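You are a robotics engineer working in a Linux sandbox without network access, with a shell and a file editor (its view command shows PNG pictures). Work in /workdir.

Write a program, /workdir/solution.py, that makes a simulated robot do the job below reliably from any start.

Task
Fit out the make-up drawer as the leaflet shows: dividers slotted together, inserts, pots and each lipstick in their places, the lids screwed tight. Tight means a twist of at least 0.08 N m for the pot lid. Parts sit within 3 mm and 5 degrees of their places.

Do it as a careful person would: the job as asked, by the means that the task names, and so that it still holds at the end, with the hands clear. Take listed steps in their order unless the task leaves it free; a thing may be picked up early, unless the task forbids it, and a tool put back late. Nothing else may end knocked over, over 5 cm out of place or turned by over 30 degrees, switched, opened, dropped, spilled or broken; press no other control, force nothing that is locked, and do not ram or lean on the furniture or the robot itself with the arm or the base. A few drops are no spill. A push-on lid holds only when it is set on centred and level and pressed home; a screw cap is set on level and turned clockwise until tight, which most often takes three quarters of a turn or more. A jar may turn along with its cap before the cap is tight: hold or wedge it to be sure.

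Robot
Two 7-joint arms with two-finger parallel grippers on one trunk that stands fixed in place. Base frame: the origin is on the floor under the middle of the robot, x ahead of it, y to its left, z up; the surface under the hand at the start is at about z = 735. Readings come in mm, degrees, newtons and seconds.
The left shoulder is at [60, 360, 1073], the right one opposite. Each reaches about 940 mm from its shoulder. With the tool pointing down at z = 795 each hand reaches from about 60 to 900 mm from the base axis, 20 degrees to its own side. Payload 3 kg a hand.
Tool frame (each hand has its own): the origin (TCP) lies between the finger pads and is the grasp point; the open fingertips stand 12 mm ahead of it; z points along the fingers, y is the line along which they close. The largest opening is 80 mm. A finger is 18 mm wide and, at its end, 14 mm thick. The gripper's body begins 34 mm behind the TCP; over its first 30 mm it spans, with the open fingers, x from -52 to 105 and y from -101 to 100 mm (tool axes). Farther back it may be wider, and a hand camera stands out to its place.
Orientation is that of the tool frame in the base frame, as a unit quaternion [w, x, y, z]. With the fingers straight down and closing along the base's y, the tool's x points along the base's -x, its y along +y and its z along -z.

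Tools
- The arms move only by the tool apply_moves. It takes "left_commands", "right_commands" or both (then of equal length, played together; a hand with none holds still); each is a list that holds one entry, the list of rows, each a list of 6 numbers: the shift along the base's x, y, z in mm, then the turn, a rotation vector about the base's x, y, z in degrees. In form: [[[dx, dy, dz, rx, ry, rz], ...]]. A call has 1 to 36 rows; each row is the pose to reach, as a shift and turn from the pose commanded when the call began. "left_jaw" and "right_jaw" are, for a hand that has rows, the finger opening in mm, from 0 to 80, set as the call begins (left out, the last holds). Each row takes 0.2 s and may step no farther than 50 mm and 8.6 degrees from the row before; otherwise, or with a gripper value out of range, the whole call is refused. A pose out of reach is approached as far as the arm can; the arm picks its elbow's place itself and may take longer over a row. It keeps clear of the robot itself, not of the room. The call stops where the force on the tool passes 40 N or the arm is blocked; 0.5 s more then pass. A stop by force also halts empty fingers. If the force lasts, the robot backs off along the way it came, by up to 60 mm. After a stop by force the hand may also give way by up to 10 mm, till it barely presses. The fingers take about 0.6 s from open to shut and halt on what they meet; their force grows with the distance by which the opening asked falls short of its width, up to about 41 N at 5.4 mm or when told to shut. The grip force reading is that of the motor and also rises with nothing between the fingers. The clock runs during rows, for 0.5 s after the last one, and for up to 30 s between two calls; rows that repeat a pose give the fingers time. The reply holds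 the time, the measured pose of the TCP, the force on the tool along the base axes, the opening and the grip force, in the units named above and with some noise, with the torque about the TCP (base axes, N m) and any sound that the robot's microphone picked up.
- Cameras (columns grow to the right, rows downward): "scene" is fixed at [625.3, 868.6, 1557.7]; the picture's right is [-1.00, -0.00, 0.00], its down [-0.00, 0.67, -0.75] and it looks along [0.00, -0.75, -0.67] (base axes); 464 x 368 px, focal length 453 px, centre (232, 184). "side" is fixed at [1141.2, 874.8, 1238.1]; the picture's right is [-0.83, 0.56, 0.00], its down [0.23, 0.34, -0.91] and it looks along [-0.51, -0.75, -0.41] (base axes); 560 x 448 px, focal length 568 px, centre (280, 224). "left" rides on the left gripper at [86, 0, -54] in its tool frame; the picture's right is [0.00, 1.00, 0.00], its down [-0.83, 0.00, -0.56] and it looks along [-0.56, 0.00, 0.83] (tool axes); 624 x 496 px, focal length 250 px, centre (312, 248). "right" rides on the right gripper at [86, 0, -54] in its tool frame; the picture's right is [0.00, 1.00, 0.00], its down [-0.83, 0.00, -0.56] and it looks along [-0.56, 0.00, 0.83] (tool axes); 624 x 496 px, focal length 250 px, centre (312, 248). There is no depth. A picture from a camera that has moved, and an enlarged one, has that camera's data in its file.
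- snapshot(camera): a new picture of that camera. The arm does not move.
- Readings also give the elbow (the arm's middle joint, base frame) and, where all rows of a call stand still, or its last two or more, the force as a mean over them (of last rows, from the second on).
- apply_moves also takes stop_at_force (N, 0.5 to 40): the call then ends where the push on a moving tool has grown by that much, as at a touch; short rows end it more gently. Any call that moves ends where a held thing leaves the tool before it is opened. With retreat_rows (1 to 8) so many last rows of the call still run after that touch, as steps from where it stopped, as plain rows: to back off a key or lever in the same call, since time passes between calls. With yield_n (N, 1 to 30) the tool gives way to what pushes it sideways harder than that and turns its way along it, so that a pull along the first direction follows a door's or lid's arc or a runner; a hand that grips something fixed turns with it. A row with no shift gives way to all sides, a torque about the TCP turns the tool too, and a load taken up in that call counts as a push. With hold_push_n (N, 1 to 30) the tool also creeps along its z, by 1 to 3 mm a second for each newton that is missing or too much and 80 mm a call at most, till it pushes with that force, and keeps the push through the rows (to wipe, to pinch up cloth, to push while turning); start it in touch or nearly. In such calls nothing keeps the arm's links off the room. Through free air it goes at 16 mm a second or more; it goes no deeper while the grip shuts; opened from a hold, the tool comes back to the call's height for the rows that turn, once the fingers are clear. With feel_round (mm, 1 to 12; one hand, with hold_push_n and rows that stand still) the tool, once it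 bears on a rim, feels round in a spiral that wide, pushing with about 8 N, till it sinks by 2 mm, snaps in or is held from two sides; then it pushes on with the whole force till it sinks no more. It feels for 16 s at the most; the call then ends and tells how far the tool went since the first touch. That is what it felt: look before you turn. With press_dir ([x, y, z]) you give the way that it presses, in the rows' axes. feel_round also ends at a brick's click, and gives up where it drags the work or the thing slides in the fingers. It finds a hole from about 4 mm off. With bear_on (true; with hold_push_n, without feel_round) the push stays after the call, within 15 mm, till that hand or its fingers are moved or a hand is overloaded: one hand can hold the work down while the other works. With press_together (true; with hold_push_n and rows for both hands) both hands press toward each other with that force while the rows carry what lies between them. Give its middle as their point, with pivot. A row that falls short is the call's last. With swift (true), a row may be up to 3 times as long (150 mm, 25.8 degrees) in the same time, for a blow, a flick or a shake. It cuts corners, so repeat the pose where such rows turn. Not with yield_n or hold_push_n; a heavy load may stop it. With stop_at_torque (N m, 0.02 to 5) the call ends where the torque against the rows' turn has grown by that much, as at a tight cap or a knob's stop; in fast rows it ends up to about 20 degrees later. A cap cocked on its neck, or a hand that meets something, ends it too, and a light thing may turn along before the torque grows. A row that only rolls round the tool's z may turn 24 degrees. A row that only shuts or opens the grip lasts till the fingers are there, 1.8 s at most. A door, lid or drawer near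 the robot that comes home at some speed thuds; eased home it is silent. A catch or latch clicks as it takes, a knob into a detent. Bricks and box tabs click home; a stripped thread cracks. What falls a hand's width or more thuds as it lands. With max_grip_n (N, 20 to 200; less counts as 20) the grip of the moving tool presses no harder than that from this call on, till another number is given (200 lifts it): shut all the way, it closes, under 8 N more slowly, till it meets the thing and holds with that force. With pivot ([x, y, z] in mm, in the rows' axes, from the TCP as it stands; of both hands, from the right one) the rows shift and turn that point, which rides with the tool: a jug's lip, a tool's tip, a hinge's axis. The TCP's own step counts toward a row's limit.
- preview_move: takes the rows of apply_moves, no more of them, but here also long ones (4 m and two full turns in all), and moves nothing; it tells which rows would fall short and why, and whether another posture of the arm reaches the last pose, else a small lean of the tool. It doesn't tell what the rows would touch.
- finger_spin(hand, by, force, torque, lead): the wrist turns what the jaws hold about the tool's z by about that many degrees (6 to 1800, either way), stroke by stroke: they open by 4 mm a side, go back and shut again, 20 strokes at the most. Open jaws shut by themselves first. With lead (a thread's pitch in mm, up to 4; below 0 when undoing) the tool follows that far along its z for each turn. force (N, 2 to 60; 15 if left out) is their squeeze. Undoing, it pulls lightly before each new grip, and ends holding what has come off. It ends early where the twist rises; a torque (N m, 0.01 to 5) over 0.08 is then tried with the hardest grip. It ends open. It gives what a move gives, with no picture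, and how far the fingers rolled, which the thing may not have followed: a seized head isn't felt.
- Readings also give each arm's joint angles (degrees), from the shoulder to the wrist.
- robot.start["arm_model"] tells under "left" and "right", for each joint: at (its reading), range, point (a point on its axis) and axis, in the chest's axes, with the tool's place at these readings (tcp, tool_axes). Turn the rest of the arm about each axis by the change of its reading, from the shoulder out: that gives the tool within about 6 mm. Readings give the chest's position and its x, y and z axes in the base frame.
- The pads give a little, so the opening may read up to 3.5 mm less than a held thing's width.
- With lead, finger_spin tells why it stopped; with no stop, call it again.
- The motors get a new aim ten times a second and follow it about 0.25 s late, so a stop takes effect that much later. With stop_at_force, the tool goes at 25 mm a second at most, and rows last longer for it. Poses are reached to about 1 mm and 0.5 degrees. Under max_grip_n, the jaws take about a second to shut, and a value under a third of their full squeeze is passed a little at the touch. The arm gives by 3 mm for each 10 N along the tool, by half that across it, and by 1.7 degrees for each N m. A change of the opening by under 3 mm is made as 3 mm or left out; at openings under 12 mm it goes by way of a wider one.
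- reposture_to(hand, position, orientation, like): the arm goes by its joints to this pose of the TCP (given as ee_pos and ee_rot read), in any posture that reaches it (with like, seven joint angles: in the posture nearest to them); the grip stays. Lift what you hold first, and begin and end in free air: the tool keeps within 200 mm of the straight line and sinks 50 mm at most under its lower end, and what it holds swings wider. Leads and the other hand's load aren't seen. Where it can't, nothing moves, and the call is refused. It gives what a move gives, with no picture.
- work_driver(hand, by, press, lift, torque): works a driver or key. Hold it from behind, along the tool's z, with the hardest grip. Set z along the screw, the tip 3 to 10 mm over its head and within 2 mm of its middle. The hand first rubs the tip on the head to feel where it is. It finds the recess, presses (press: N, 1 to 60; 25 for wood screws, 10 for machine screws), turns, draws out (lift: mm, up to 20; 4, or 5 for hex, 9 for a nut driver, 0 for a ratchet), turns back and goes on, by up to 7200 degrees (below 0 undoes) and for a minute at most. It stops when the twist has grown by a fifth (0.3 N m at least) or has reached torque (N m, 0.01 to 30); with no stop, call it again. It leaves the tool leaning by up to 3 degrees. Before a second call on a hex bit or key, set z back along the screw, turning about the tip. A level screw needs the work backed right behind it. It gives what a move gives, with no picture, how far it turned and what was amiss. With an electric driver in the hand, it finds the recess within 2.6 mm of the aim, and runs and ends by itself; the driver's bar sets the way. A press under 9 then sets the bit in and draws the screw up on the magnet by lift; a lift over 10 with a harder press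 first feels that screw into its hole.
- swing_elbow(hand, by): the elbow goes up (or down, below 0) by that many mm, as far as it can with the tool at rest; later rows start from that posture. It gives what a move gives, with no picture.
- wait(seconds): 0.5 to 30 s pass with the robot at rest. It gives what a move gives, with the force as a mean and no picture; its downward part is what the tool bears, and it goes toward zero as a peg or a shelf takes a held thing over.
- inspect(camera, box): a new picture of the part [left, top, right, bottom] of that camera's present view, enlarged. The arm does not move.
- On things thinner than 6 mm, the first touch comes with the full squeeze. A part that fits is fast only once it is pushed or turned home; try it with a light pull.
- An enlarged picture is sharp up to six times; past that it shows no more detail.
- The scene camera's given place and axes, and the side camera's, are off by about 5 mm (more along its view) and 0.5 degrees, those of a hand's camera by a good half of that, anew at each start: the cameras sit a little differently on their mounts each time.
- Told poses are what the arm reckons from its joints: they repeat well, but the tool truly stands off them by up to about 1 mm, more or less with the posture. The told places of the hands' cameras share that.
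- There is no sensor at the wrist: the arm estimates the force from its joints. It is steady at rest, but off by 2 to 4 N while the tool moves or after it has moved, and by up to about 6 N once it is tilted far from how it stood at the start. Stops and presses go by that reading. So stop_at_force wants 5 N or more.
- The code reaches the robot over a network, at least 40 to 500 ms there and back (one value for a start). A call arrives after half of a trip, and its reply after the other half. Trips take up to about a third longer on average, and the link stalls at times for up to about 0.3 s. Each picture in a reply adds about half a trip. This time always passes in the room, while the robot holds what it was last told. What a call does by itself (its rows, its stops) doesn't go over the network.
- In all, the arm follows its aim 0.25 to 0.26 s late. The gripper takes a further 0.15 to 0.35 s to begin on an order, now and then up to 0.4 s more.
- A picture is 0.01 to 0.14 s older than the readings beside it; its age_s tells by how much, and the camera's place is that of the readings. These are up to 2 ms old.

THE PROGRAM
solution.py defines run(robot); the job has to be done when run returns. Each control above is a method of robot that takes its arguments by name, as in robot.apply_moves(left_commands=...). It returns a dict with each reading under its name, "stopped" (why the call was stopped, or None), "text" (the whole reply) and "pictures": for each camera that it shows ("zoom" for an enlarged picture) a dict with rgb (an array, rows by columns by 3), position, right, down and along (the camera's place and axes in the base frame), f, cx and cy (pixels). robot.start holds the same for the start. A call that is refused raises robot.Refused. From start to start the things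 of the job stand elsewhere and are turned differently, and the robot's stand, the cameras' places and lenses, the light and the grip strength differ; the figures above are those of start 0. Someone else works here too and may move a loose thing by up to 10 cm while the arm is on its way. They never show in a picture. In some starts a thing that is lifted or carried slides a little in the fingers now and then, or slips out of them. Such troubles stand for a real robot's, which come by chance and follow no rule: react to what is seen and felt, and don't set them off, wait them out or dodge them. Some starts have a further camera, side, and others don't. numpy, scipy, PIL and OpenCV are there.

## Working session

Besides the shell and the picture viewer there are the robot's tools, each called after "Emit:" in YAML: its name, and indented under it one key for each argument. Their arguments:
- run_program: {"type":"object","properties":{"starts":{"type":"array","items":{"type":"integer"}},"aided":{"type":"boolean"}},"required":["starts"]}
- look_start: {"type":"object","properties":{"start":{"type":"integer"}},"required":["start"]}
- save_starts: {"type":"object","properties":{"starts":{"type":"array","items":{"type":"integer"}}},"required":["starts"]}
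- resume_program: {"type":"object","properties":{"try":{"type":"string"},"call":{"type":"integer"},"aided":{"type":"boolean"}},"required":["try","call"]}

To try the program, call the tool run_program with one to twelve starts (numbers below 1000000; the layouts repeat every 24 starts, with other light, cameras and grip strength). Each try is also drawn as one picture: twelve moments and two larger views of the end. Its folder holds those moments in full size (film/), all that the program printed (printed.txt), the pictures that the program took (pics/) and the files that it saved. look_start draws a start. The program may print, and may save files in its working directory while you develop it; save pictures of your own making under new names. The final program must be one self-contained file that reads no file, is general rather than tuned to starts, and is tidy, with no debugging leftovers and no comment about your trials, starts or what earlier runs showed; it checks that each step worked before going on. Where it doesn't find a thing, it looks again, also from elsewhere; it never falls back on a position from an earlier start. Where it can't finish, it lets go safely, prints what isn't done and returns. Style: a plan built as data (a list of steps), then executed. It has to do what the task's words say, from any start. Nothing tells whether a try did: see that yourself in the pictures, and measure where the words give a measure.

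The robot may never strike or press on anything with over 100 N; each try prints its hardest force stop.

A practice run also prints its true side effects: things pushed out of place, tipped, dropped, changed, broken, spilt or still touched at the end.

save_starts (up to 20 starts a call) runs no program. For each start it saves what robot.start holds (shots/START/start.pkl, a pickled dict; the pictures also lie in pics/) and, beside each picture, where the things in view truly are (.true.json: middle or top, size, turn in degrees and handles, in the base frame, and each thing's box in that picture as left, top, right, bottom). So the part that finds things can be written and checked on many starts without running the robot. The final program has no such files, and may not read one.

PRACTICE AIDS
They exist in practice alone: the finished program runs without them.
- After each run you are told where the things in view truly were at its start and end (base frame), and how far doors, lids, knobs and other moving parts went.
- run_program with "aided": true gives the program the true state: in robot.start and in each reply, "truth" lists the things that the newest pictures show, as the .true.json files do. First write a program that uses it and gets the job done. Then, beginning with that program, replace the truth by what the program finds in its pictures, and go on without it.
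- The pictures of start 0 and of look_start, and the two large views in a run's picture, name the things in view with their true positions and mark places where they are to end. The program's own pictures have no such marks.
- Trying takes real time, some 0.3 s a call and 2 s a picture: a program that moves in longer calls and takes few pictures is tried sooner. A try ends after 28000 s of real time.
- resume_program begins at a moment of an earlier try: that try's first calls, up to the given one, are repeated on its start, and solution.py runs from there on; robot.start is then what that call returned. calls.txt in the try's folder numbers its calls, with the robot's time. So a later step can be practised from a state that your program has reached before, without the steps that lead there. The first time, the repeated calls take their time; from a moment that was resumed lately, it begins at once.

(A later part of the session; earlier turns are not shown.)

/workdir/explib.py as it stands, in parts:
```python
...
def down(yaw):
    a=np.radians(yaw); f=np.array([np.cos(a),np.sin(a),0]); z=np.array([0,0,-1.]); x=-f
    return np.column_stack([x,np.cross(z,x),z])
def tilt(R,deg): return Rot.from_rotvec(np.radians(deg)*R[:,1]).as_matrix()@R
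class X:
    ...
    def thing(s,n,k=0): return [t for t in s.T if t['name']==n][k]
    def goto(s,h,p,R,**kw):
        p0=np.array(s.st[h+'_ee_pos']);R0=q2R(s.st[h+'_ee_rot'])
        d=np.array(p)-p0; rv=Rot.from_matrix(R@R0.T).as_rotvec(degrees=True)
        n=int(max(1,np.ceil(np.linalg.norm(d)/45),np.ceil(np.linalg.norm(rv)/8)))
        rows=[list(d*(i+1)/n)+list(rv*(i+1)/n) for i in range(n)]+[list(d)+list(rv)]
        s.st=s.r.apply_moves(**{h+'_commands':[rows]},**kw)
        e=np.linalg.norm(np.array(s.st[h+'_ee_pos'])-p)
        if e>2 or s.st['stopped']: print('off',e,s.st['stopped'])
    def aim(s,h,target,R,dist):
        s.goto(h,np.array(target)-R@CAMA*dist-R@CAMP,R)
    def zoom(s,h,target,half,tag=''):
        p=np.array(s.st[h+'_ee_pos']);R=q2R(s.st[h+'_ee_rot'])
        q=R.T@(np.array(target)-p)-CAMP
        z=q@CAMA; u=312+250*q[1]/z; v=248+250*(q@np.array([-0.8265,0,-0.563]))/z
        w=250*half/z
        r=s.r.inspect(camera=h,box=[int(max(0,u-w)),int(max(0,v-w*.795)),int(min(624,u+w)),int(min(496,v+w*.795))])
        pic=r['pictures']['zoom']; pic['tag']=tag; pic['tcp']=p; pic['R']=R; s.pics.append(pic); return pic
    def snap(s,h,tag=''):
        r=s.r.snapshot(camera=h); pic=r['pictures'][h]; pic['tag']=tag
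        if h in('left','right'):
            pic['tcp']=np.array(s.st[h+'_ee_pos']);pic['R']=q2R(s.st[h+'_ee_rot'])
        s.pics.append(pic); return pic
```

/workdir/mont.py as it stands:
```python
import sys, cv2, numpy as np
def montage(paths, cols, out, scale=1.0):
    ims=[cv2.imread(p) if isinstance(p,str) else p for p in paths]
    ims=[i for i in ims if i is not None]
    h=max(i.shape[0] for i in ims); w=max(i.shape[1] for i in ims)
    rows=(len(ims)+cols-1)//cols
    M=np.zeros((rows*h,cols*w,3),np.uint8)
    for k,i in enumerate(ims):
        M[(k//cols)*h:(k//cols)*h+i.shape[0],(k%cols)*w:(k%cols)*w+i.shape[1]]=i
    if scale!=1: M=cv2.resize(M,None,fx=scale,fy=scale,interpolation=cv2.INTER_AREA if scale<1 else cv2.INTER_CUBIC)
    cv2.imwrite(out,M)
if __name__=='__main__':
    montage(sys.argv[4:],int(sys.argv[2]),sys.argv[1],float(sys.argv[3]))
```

View /workdir/tmp/a.png

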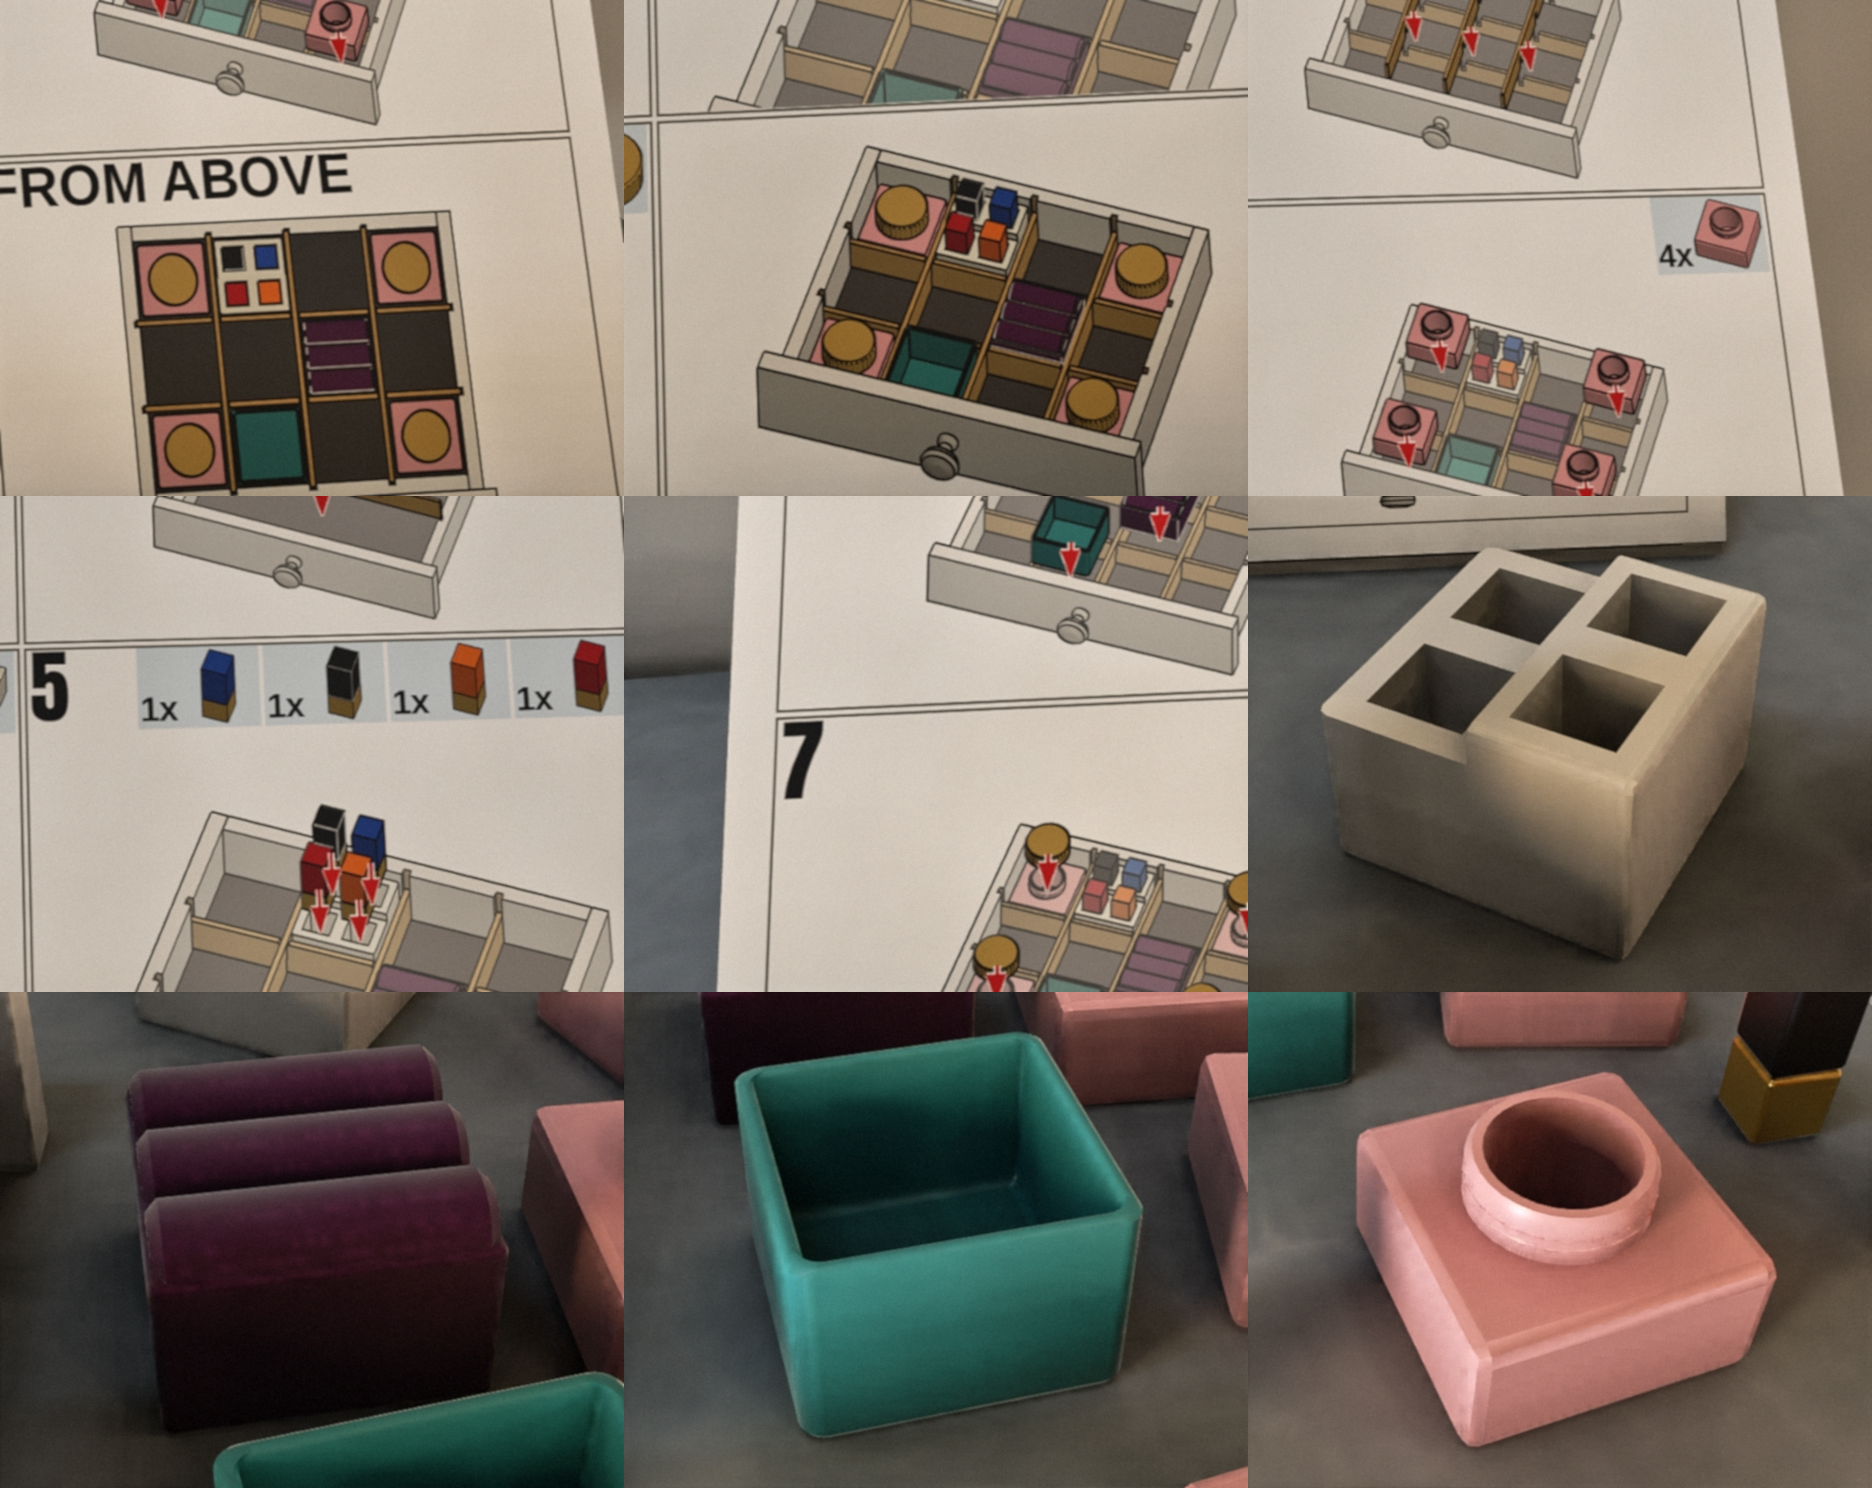

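```bash
cd /workdir; cat > exp.py <<'E'
def run(robot):
    x=X(robot)
    d=x.thing('make-up drawer'); c=np.array(d['centre'])
    h='left'
    x.goto(h,c+[60,-10,260],tilt(down(-10),-35))
    robot.inspect(camera=h,box=[375,195,445,250])
    x.aim(h,c,tilt(down(-10),30),300); x.zoom(h,c,185,'drawer');x.zoom(h,c+[20,110,0],60,'drawer')
    x.aim(h,c,tilt(down(50),0),280); x.zoom(h,c,200,'drawer');x.zoom(h,c+[20,110,0],60,'drawer')
    t=x.thing('short divider',1); p=np.array(t['centre'])
    x.aim(h,p,tilt(down(100),-10),260); x.zoom(h,p,150,'rack');x.zoom(h,p,70,'rack')
    x.aim(h,p,tilt(down(11),30),300); x.zoom(h,p+[0,40,0],170,'rack')
    x.aim(h,p,tilt(down(11),-15),300); x.zoom(h,p+[-70,40,0],110,'rack')
    x.goto(h,[500,600,1000],down(0))
    x.aim(h,[360,530,740],tilt(down(0),30),230); x.snap(h); 
    h='right'
    x.goto('left',[400,700,1050],down(0))
    t=x.thing('red lipstick'); p=np.array(t['centre'])
    x.aim(h,p,tilt(down(60),-15),200); x.zoom(h,p,55,'lip'); x.zoom(h,[330,350,740],60,'lid');x.snap(h)
    pickle.dump(x.pics,open('pics.pkl','wb'))
E
cat explib.py exp.py > solution.py
```

```text
(no output)
```

Emit:
run_program:
  starts: [12]
  aided: true

```text
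start 12: the program ran to its end; ended at 23 s after 23 calls; force stops 0; side effects: none; picture: runs/008_start12/film.png
truly, at the start (base frame, mm): make-up drawer middle [543.0, 454.0, 769.0], turned 80.0 degrees; long divider middle [567.0, 836.0, 759.0], turned 11.0 degrees; long divider middle [574.0, 801.0, 759.0], turned 11.0 degrees; short divider middle [580.0, 767.0, 759.0], turned 11.0 degrees; short divider middle [587.0, 733.0, 759.0], turned 11.0 degrees; short divider middle [594.0, 698.0, 759.0], turned 11.0 degrees; lipstick stand middle [665.0, 230.0, 755.0], turned 143.0 degrees; ring pad middle [552.0, 246.0, 755.0], turned -90.0 degrees; pin caddy middle [463.0, 238.0, 754.0], turned -85.0 degrees; red lipstick middle [337.0, 285.0, 760.0], turned -148.0 degrees; orange lipstick middle [371.0, 103.0, 760.0], turned -83.0 degrees; black lipstick middle [412.0, 120.0, 760.0], turned -177.0 degrees; blue lipstick middle [308.0, 396.0, 760.0], turned -113.0 degrees; square pot middle [373.0, 184.0, 753.0], turned -80.0 degrees; square pot middle [468.0, 154.0, 753.0], turned -99.0 degrees; square pot middle [544.0, 172.0, 753.0], turned -92.0 degrees
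truly, at the end (base frame, mm): make-up drawer middle [543.0, 454.0, 769.0], turned 80.0 degrees; long divider middle [567.0, 836.0, 759.0], turned 11.0 degrees; long divider middle [574.0, 801.0, 759.0], turned 11.0 degrees; short divider middle [580.0, 767.0, 759.0], turned 11.0 degrees; short divider middle [587.0, 733.0, 759.0], turned 11.0 degrees; short divider middle [594.0, 698.0, 759.0], turned 11.0 degrees; lipstick stand middle [665.0, 230.0, 755.0], turned 143.0 degrees; ring pad middle [552.0, 246.0, 755.0], turned -90.0 degrees; pin caddy middle [463.0, 238.0, 754.0], turned -85.0 degrees; red lipstick middle [337.0, 285.0, 760.0], turned -148.0 degrees; orange lipstick middle [371.0, 103.0, 760.0], turned -83.0 degrees; black lipstick middle [412.0, 120.0, 760.0], turned -177.0 degrees; blue lipstick middle [308.0, 396.0, 760.0], turned -113.0 degrees; square pot middle [373.0, 184.0, 753.0], turned -80.0 degrees; square pot middle [468.0, 154.0, 753.0], turned -99.0 degrees; square pot middle [544.0, 172.0, 753.0], turned -92.0 degrees
```

```bash
cd /workdir; ls runs/008_start12; python3 - <<'E'
import cv2,glob
from mont import montage
fs=sorted(glob.glob('runs/008_start12/pics/*zoom.png'))
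print(len(fs))
montage([cv2.imread(f)[::-1,::-1] for f in fs],3,'tmp/a.png')
E
```

```text
calls.txt
film
film.png
pics
pics.pkl
printed.txt
solution.py
11
```

View /workdir/tmp/a.png

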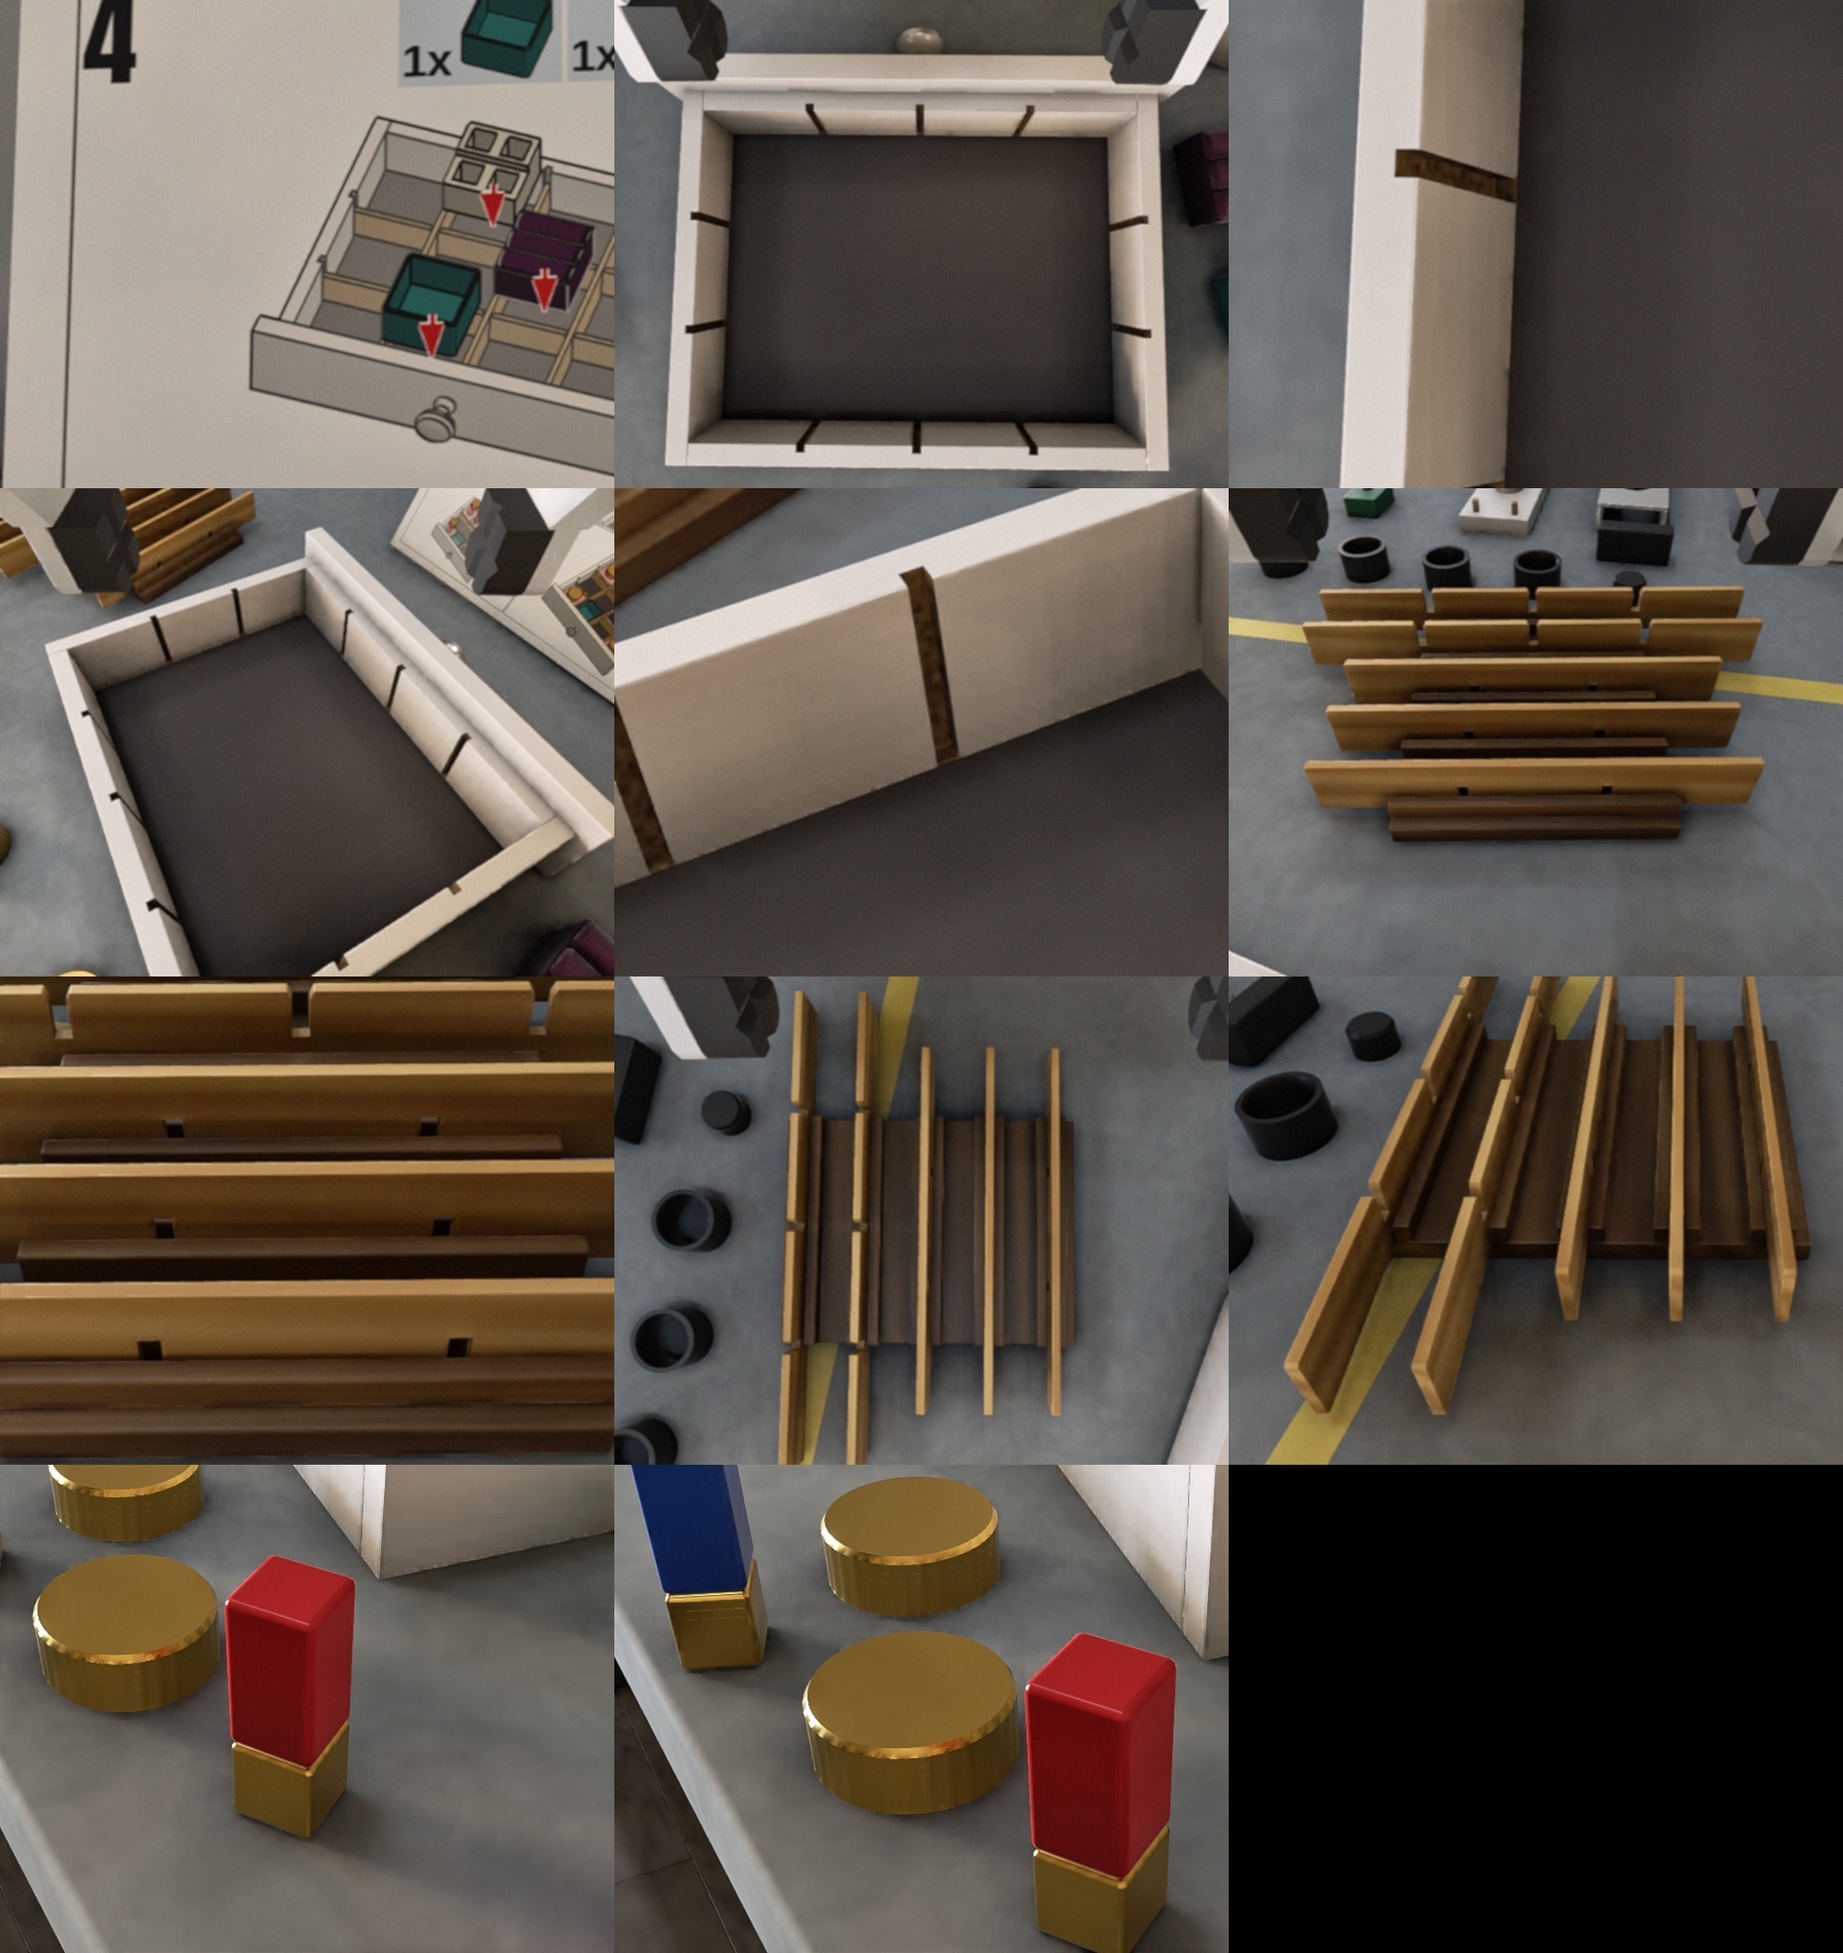

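```bash
cd /workdir; cat > truth.py <<'E'
import json,glob,numpy as np
def truth(s):
    T={}
    for f in glob.glob(f'/workdir/shots/{s}/pics/*.true.json'):
        for t in json.load(open(f))['things']:
            T[(t['name'],tuple(t['centre']))]=t
    return list(T.values())
E
python3 - <<'E'
from truth import *
from scipy.spatial.transform import Rotation as Rot
S={'L':np.array([60,360,1073.]),'R':np.array([60,-360,1073.])}
def wd(h,p,z=np.array([0,0,-1.])):
    v=p-207*z-S[h]; a=v@z; r=np.linalg.norm(v-a*z)
    return np.hypot(a,r-88)
for s in range(24):
    T=truth(s); d=T[0]; a=np.radians(d['yaw']); ex=np.array([np.cos(a),np.sin(a),0]); ey=np.array([-ex[1],ex[0],0])
    c=np.array(d['centre'])+ey*14; c[2]=785
    out=f'{s:2d} cells '
    for h in 'LR':
        out+=h+' '+' '.join('%4d'%wd(h,c+ex*i+ey*j) for i,j in [(-96,64),(96,64),(-96,-64),(96,-64),(-32,64)])+' | '
    h='R' if s==2 else 'L'
    t=[t for t in T if 'long' in t['name']][0]; a=np.radians(t['yaw']); u=np.array([np.cos(a),np.sin(a),0]); p=np.array(t['centre']);p[2]=772
    out+='div %d '%wd(h,p)
    for off in (0,32,64):
        best=None
        for til in range(0,50,5):
            m=min(wd(h,p+u*off*sg,np.array([0,0,-1.])*np.cos(np.radians(til))+sg2*u*np.sin(np.radians(til))) for sg in(1,-1) for sg2 in (1,-1))
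            if m<710: best=til;break
        out+=f'off{off}:{best} '
    out+='| parts L max %d'%max(wd('L',np.array(t['centre'])+[0,0,20]) for t in T[6:])
    print(out)
E
```

```text
 0 cells L  690  645  573  520  670 | R  758  578  731  543  698 | div 805 off0:None off32:None off64:30 | parts L max 764
 1 cells L  724  671  609  547  702 | R  782  602  755  567  722 | div 754 off0:30 off32:15 off64:5 | parts L max 811
 2 cells L 1016  937  906  818  986 | R  551  383  514  331  493 | div 780 off0:None off32:None off64:None | parts L max 1063
 3 cells L  681  611  573  489  653 | R  806  620  792  602  744 | div 714 off0:5 off32:0 off64:0 | parts L max 799
 4 cells L  690  614  583  494  660 | R  785  597  776  585  722 | div 788 off0:None off32:None off64:30 | parts L max 723
 5 cells L  732  691  613  565  713 | R  735  558  704  517  675 | div 777 off0:None off32:30 off64:15 | parts L max 721
 6 cells L  579  567  456  441  569 | R 1032  894  955  805  985 | div 626 off0:0 off32:0 off64:0 | parts L max 642
 7 cells L  739  693  621  567  719 | R  766  588  735  548  706 | div 716 off0:5 off32:0 off64:0 | parts L max 844
 8 cells L  704  648  589  524  680 | R  769  586  747  557  707 | div 807 off0:None off32:None off64:None | parts L max 756
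 9 cells L  699  650  583  525  678 | R  745  564  721  533  684 | div 770 off0:25 off32:15 off64:5 | parts L max 804
10 cells L  729  664  618  542  703 | R  770  585  751  562  708 | div 722 off0:10 off32:0 off64:0 | parts L max 804
11 cells L  707  622  603  505  674 | R  802  613  796  606  739 | div 769 off0:30 off32:15 off64:5 | parts L max 731
12 cells L  312  389  435  496  329 | R  746  929  794  969  807 | div 614 off0:0 off32:0 off64:0 | parts L max 538
13 cells L  713  632  609  513  682 | R  859  672  845  654  796 | div 785 off0:None off32:30 off64:20 | parts L max 695
14 cells L  540  501  424  375  521 | R 1021  864  960  792  967 | div 582 off0:0 off32:0 off64:0 | parts L max 598
15 cells L  724  693  602  566  708 | R  775  603  734  551  716 | div 761 off0:30 off32:20 off64:10 | parts L max 789
16 cells L  738  687  621  562  716 | R  792  613  761  574  731 | div 751 off0:20 off32:10 off64:0 | parts L max 699
17 cells L  697  641  583  517  673 | R  776  593  754  564  715 | div 758 off0:20 off32:10 off64:0 | parts L max 817
18 cells L  497  465  380  340  479 | R  944  780  891  716  888 | div 546 off0:0 off32:0 off64:0 | parts L max 588
19 cells L  491  463  373  338  474 | R  966  808  906  736  912 | div 649 off0:0 off32:0 off64:0 | parts L max 538
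20 cells L  702  627  595  506  672 | R  812  625  799  609  750 | div 780 off0:None off32:30 off64:15 | parts L max 789
21 cells L  704  649  589  524  681 | R  767  584  744  555  705 | div 795 off0:None off32:40 off64:25 | parts L max 705
22 cells L  681  611  573  489  653 | R  806  620  792  602  744 | div 799 off0:None off32:None off64:40 | parts L max 647
23 cells L  681  618  570  495  655 | R  813  628  793  603  751 | div 731 off0:15 off32:5 off64:0 | parts L max 620
```

```bash
cd /workdir; cat > exp.py <<'E'
def run(robot):
    x=X(robot)
    def mv(h,d,n=1,**kw):
        x.st=robot.apply_moves(**{h+'_commands':[[[v*(i+1)/n for v in d] for i in range(n)]]},**kw)
        s=x.st; print(d,s[h+'_ee_pos'],s[h+'_wrist_force'],s[h+'_gripper_width'],s[h+'_grip_force'],s['stopped'],s['time'])
    # hand shape seen from the right camera
    x.goto('left',[500,330,1000],down(0))
    Rr=tilt(down(90),-50)
    x.aim('right',[500,330,1030],Rr,260); x.snap('right','hand'); x.zoom('right',[500,330,1020],60,'hand')
    x.goto('left',[500,330,1000],down(-90))
    x.snap('right','hand'); x.zoom('right',[500,330,1020],60,'hand')
    mv('left',[0,0,0,0,0,0],4,left_jaw=0); x.zoom('right',[500,330,1020],60,'hand'); x.snap('left')
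    x.goto('right',[400,-200,1050],down(0))
    h='left'
    for d in ([0.3,0,0],[0.3,0,0],[0.3,0,0],[-0.3,0,0],[-0.3,0,0],[0,0.5,0],[0,0.5,0],[0,-0.5,0],[0,0,1],[0,0,-1]):
        mv(h,d+[0,0,0])
    t=x.thing('short divider',2); p=np.array(t['centre'])
    x.goto(h,p+[0,0,100],down(t['yaw']),left_jaw=20)
    x.goto(h,p+[0,0,13],down(t['yaw'])); x.snap(h)
    mv(h,[0,0,0,0,0,0],4,left_jaw=0); x.snap(h)
    mv(h,[2,-10,0,0,0,0],5,stop_at_force=15)
    mv(h,[2,-10,0,0,0,0],5,stop_at_force=15)
    mv(h,[0,0,0,0,0,0],4,left_jaw=20)
    mv(h,[0,0,100,0,0,0],4)
    d=x.thing('make-up drawer'); c=np.array(d['centre']); a=np.radians(d['yaw']); ex=np.array([np.cos(a),np.sin(a),0]); ey=np.array([-ex[1],ex[0],0])
    p=c+ey*14
    x.goto(h,p+[0,0,100],down(-10),left_jaw=0)
    x.goto(h,p+[0,0,10],down(-10))
    mv(h,[0,0,-40,0,0,0],20,stop_at_force=6)
    mv(h,[0,0,20,0,0,0],2)
    x.goto(h,p+ex*100+[0,0,10],down(-10))
    mv(h,list(ex*25)+[0,0,0],12,stop_at_force=15)
    mv(h,list(-ex*25)+[0,0,0],2)
    mv(h,[0,0,100,0,0,0],4)
    for name,q in (('wall',p+ex*131+ey*0),('panel',p-ey*112),('table',p+ex*175)):
        x.goto(h,q+[0,0,100],down(-10)); 
        if name=='table': x.goto(h,q+[0,0,0],down(-10))
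        else: x.goto(h,q+[0,0,52],down(-10))
        print(name); mv(h,[0,0,-36,0,0,0],24,stop_at_force=6)
        x.goto(h,q+[0,0,100],down(-10))
    pickle.dump(x.pics,open('pics.pkl','wb'))
E
cat explib.py exp.py > solution.py
```

```text
(no output)
```

Emit:
run_program:
  starts: [12]
  aided: true

```text
start 12: the program ran to its end; ended at 71 s after 50 calls; force stops 0; side effects: none; picture: runs/009_start12/film.png
truly, at the start (base frame, mm): make-up drawer middle [543.0, 454.0, 769.0], turned 80.0 degrees; long divider middle [567.0, 836.0, 759.0], turned 11.0 degrees; long divider middle [574.0, 801.0, 759.0], turned 11.0 degrees; short divider middle [580.0, 767.0, 759.0], turned 11.0 degrees; short divider middle [587.0, 733.0, 759.0], turned 11.0 degrees; short divider middle [594.0, 698.0, 759.0], turned 11.0 degrees; lipstick stand middle [665.0, 230.0, 755.0], turned 143.0 degrees; ring pad middle [552.0, 246.0, 755.0], turned -90.0 degrees; pin caddy middle [463.0, 238.0, 754.0], turned -85.0 degrees; red lipstick middle [337.0, 285.0, 760.0], turned -148.0 degrees; orange lipstick middle [371.0, 103.0, 760.0], turned -83.0 degrees; black lipstick middle [412.0, 120.0, 760.0], turned -177.0 degrees; blue lipstick middle [308.0, 396.0, 760.0], turned -113.0 degrees; square pot middle [373.0, 184.0, 753.0], turned -80.0 degrees; square pot middle [468.0, 154.0, 753.0], turned -99.0 degrees; square pot middle [544.0, 172.0, 753.0], turned -92.0 degrees
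truly, at the end (base frame, mm): make-up drawer middle [544.0, 465.0, 769.0], turned 79.0 degrees; long divider middle [571.0, 817.0, 759.0], turned 11.0 degrees; long divider middle [578.0, 783.0, 759.0], turned 11.0 degrees; short divider middle [584.0, 748.0, 759.0], turned 11.0 degrees; short divider middle [591.0, 714.0, 759.0], turned 11.0 degrees; short divider middle [598.0, 679.0, 759.0], turned 11.0 degrees; lipstick stand middle [665.0, 230.0, 755.0], turned 143.0 degrees; ring pad middle [552.0, 246.0, 755.0], turned -90.0 degrees; pin caddy middle [463.0, 238.0, 754.0], turned -85.0 degrees; red lipstick middle [337.0, 285.0, 760.0], turned -148.0 degrees; orange lipstick middle [371.0, 103.0, 760.0], turned -83.0 degrees; black lipstick middle [412.0, 120.0, 760.0], turned -177.0 degrees; blue lipstick middle [308.0, 396.0, 760.0], turned -113.0 degrees; square pot middle [373.0, 184.0, 753.0], turned -80.0 degrees; square pot middle [468.0, 154.0, 753.0], turned -99.0 degrees; square pot middle [544.0, 172.0, 753.0], turned -92.0 degrees
0, 0, 0] [500.8, 330.6, 999.7] [-0.4, -1.0, 1.2] 0.0 20.0 None 17.6
[-0.3, 0, 0, 0, 0, 0] [500.0, 330.1, 1000.1] [0.2, -0.4, 1.7] 0.0 20.2 None 18.4
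[0, 0.5, 0, 0, 0, 0] [500.0, 330.2, 1000.0] [0.1, -0.7, 1.7] 0.0 19.9 None 19.1
[0, 0.5, 0, 0, 0, 0] [500.4, 331.6, 999.7] [-0.4, -1.5, 1.9] 0.0 20.0 None 19.9
[0, -0.5, 0, 0, 0, 0] [500.7, 330.7, 999.7] [-0.1, -0.7, 1.6] 0.0 19.6 None 20.6
[0, 0, 1, 0, 0, 0] [500.9, 330.7, 1000.7] [-0.4, -0.6, 1.1] 0.0 20.1 None 21.4
[0, 0, -1, 0, 0, 0] [500.8, 330.7, 999.7] [0.2, 0.0, 1.8] 0.0 20.0 None 22.2
[0, 0, 0, 0, 0, 0] [594.5, 698.7, 772.0] [0.2, 0.0, 1.5] 3.2 39.6 None 28.5
[2, -10, 0, 0, 0, 0] [596.7, 688.5, 772.3] [0.0, 1.5, 0.7] 3.2 39.7 None 30.2
[2, -10, 0, 0, 0, 0] [598.7, 678.6, 772.4] [-0.5, 2.5, 0.0] 3.2 40.2 None 31.7
[0, 0, 0, 0, 0, 0] [598.7, 678.6, 772.4] [-0.5, 1.6, 0.0] 20.2 0.1 None 33.3
[0, 0, 100, 0, 0, 0] [599.0, 677.7, 871.6] [-1.4, 0.1, 0.8] 20.2 0.0 None 34.7
[0, 0, -40, 0, 0, 0] [529.4, 457.0, 753.3] [-0.8, 0.5, 2.6] 0.0 29.5 stopped in row 15 (left hand): the force on the tool changed by as much as was asked; the commanded pose now lies on the row's line, as far along as the tool got 41.6
[0, 0, 20, 0, 0, 0] [529.1, 456.8, 773.5] [-0.6, 0.9, -0.8] 0.0 29.8 None 42.6
[np.float64(4.34120444167326), np.float64(24.6201938253052), np.float64(0.0), 0, 0, 0] [549.8, 574.9, 779.4] [0.0, -0.6, 1.3] 0.0 29.7 stopped in row 12 (left hand): the force on the tool changed by as much as was asked; the commanded pose now lies on the row's line, as far along as the tool got 46.9
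[np.float64(-4.34120444167326), np.float64(-24.6201938253052), np.float64(-0.0), 0, 0, 0] [545.7, 550.3, 779.3] [0.2, 1.5, 1.1] 0.0 29.8 None 47.9
[0, 0, 100, 0, 0, 0] [545.9, 550.0, 878.7] [-0.3, 0.6, 1.0] 0.0 29.8 None 49.4
wall
[0, 0, -36, 0, 0, 0] [553.1, 585.5, 799.3] [0.1, 0.2, 2.3] 0.0 29.5 stopped in row 18 (left hand): the force on the tool changed by as much as was asked; the commanded pose now lies on the row's line, as far along as the tool got 55.6
panel
[0, 0, -36, 0, 0, 0] [639.7, 436.9, 815.4] [0.3, 0.7, 2.6] 0.0 29.7 stopped in row 7 (left hand): the force on the tool changed by as much as was asked; the commanded pose now lies on the row's line, as far along as the tool got 61.7
table
[0, 0, -36, 0, 0, 0] [560.1, 628.9, 752.9] [-0.3, 0.1, 2.6] 0.0 29.6 stopped in row 13 (left hand): the force on the tool changed by as much as was asked; the commanded pose now lies on the row's line, as far along as the tool got 69.2
```

```bash
cd /workdir; cat runs/009_start12/printed.txt; python3 - <<'E'
import cv2,glob,pickle
from mont import montage
P=pickle.load(open('runs/009_start12/pics.pkl','rb'))
montage([p['rgb'][::-1,::-1,::-1] for p in P],3,'tmp/a.png')
E
```

```text
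[0, 0, 0, 0, 0, 0] [500.0, 330.2, 999.8] [0.0, -0.7, 0.8] 0.0 19.9 None 11.0
[0.3, 0, 0, 0, 0, 0] [500.0, 330.2, 999.8] [-0.1, -0.9, 1.3] 0.0 19.7 None 15.3
[0.3, 0, 0, 0, 0, 0] [500.0, 330.2, 999.8] [-0.1, -0.9, 1.4] 0.0 20.5 None 16.1
[0.3, 0, 0, 0, 0, 0] [500.8, 330.6, 999.6] [-0.2, -1.0, 1.2] 0.0 20.2 None 16.8
[-0.3, 0, 0, 0, 0, 0] [500.8, 330.6, 999.7] [-0.4, -1.0, 1.2] 0.0 20.0 None 17.6
[-0.3, 0, 0, 0, 0, 0] [500.0, 330.1, 1000.1] [0.2, -0.4, 1.7] 0.0 20.2 None 18.4
[0, 0.5, 0, 0, 0, 0] [500.0, 330.2, 1000.0] [0.1, -0.7, 1.7] 0.0 19.9 None 19.1
[0, 0.5, 0, 0, 0, 0] [500.4, 331.6, 999.7] [-0.4, -1.5, 1.9] 0.0 20.0 None 19.9
[0, -0.5, 0, 0, 0, 0] [500.7, 330.7, 999.7] [-0.1, -0.7, 1.6] 0.0 19.6 None 20.6
[0, 0, 1, 0, 0, 0] [500.9, 330.7, 1000.7] [-0.4, -0.6, 1.1] 0.0 20.1 None 21.4
[0, 0, -1, 0, 0, 0] [500.8, 330.7, 999.7] [0.2, 0.0, 1.8] 0.0 20.0 None 22.2
[0, 0, 0, 0, 0, 0] [594.5, 698.7, 772.0] [0.2, 0.0, 1.5] 3.2 39.6 None 28.5
[2, -10, 0, 0, 0, 0] [596.7, 688.5, 772.3] [0.0, 1.5, 0.7] 3.2 39.7 None 30.2
[2, -10, 0, 0, 0, 0] [598.7, 678.6, 772.4] [-0.5, 2.5, 0.0] 3.2 40.2 None 31.7
[0, 0, 0, 0, 0, 0] [598.7, 678.6, 772.4] [-0.5, 1.6, 0.0] 20.2 0.1 None 33.3
[0, 0, 100, 0, 0, 0] [599.0, 677.7, 871.6] [-1.4, 0.1, 0.8] 20.2 0.0 None 34.7
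[0, 0, -40, 0, 0, 0] [529.4, 457.0, 753.3] [-0.8, 0.5, 2.6] 0.0 29.5 stopped in row 15 (left hand): the force on the tool changed by as much as was asked; the commanded pose now lies on the row's line, as far along as the tool got 41.6
[0, 0, 20, 0, 0, 0] [529.1, 456.8, 773.5] [-0.6, 0.9, -0.8] 0.0 29.8 None 42.6
[np.float64(4.34120444167326), np.float64(24.6201938253052), np.float64(0.0), 0, 0, 0] [549.8, 574.9, 779.4] [0.0, -0.6, 1.3] 0.0 29.7 stopped in row 12 (left hand): the force on the tool changed by as much as was asked; the commanded pose now lies on the row's line, as far along as the tool got 46.9
[np.float64(-4.34120444167326), np.float64(-24.6201938253052), np.float64(-0.0), 0, 0, 0] [545.7, 550.3, 779.3] [0.2, 1.5, 1.1] 0.0 29.8 None 47.9
[0, 0, 100, 0, 0, 0] [545.9, 550.0, 878.7] [-0.3, 0.6, 1.0] 0.0 29.8 None 49.4
wall
[0, 0, -36, 0, 0, 0] [553.1, 585.5, 799.3] [0.1, 0.2, 2.3] 0.0 29.5 stopped in row 18 (left hand): the force on the tool changed by as much as was asked; the commanded pose now lies on the row's line, as far along as the tool got 55.6
panel
[0, 0, -36, 0, 0, 0] [639.7, 436.9, 815.4] [0.3, 0.7, 2.6] 0.0 29.7 stopped in row 7 (left hand): the force on the tool changed by as much as was asked; the commanded pose now lies on the row's line, as far along as the tool got 61.7
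table
[0, 0, -36, 0, 0, 0] [560.1, 628.9, 752.9] [-0.3, 0.1, 2.6] 0.0 29.6 stopped in row 13 (left hand): the force on the tool changed by as much as was asked; the commanded pose now lies on the row's line, as far along as the tool got 69.2
```

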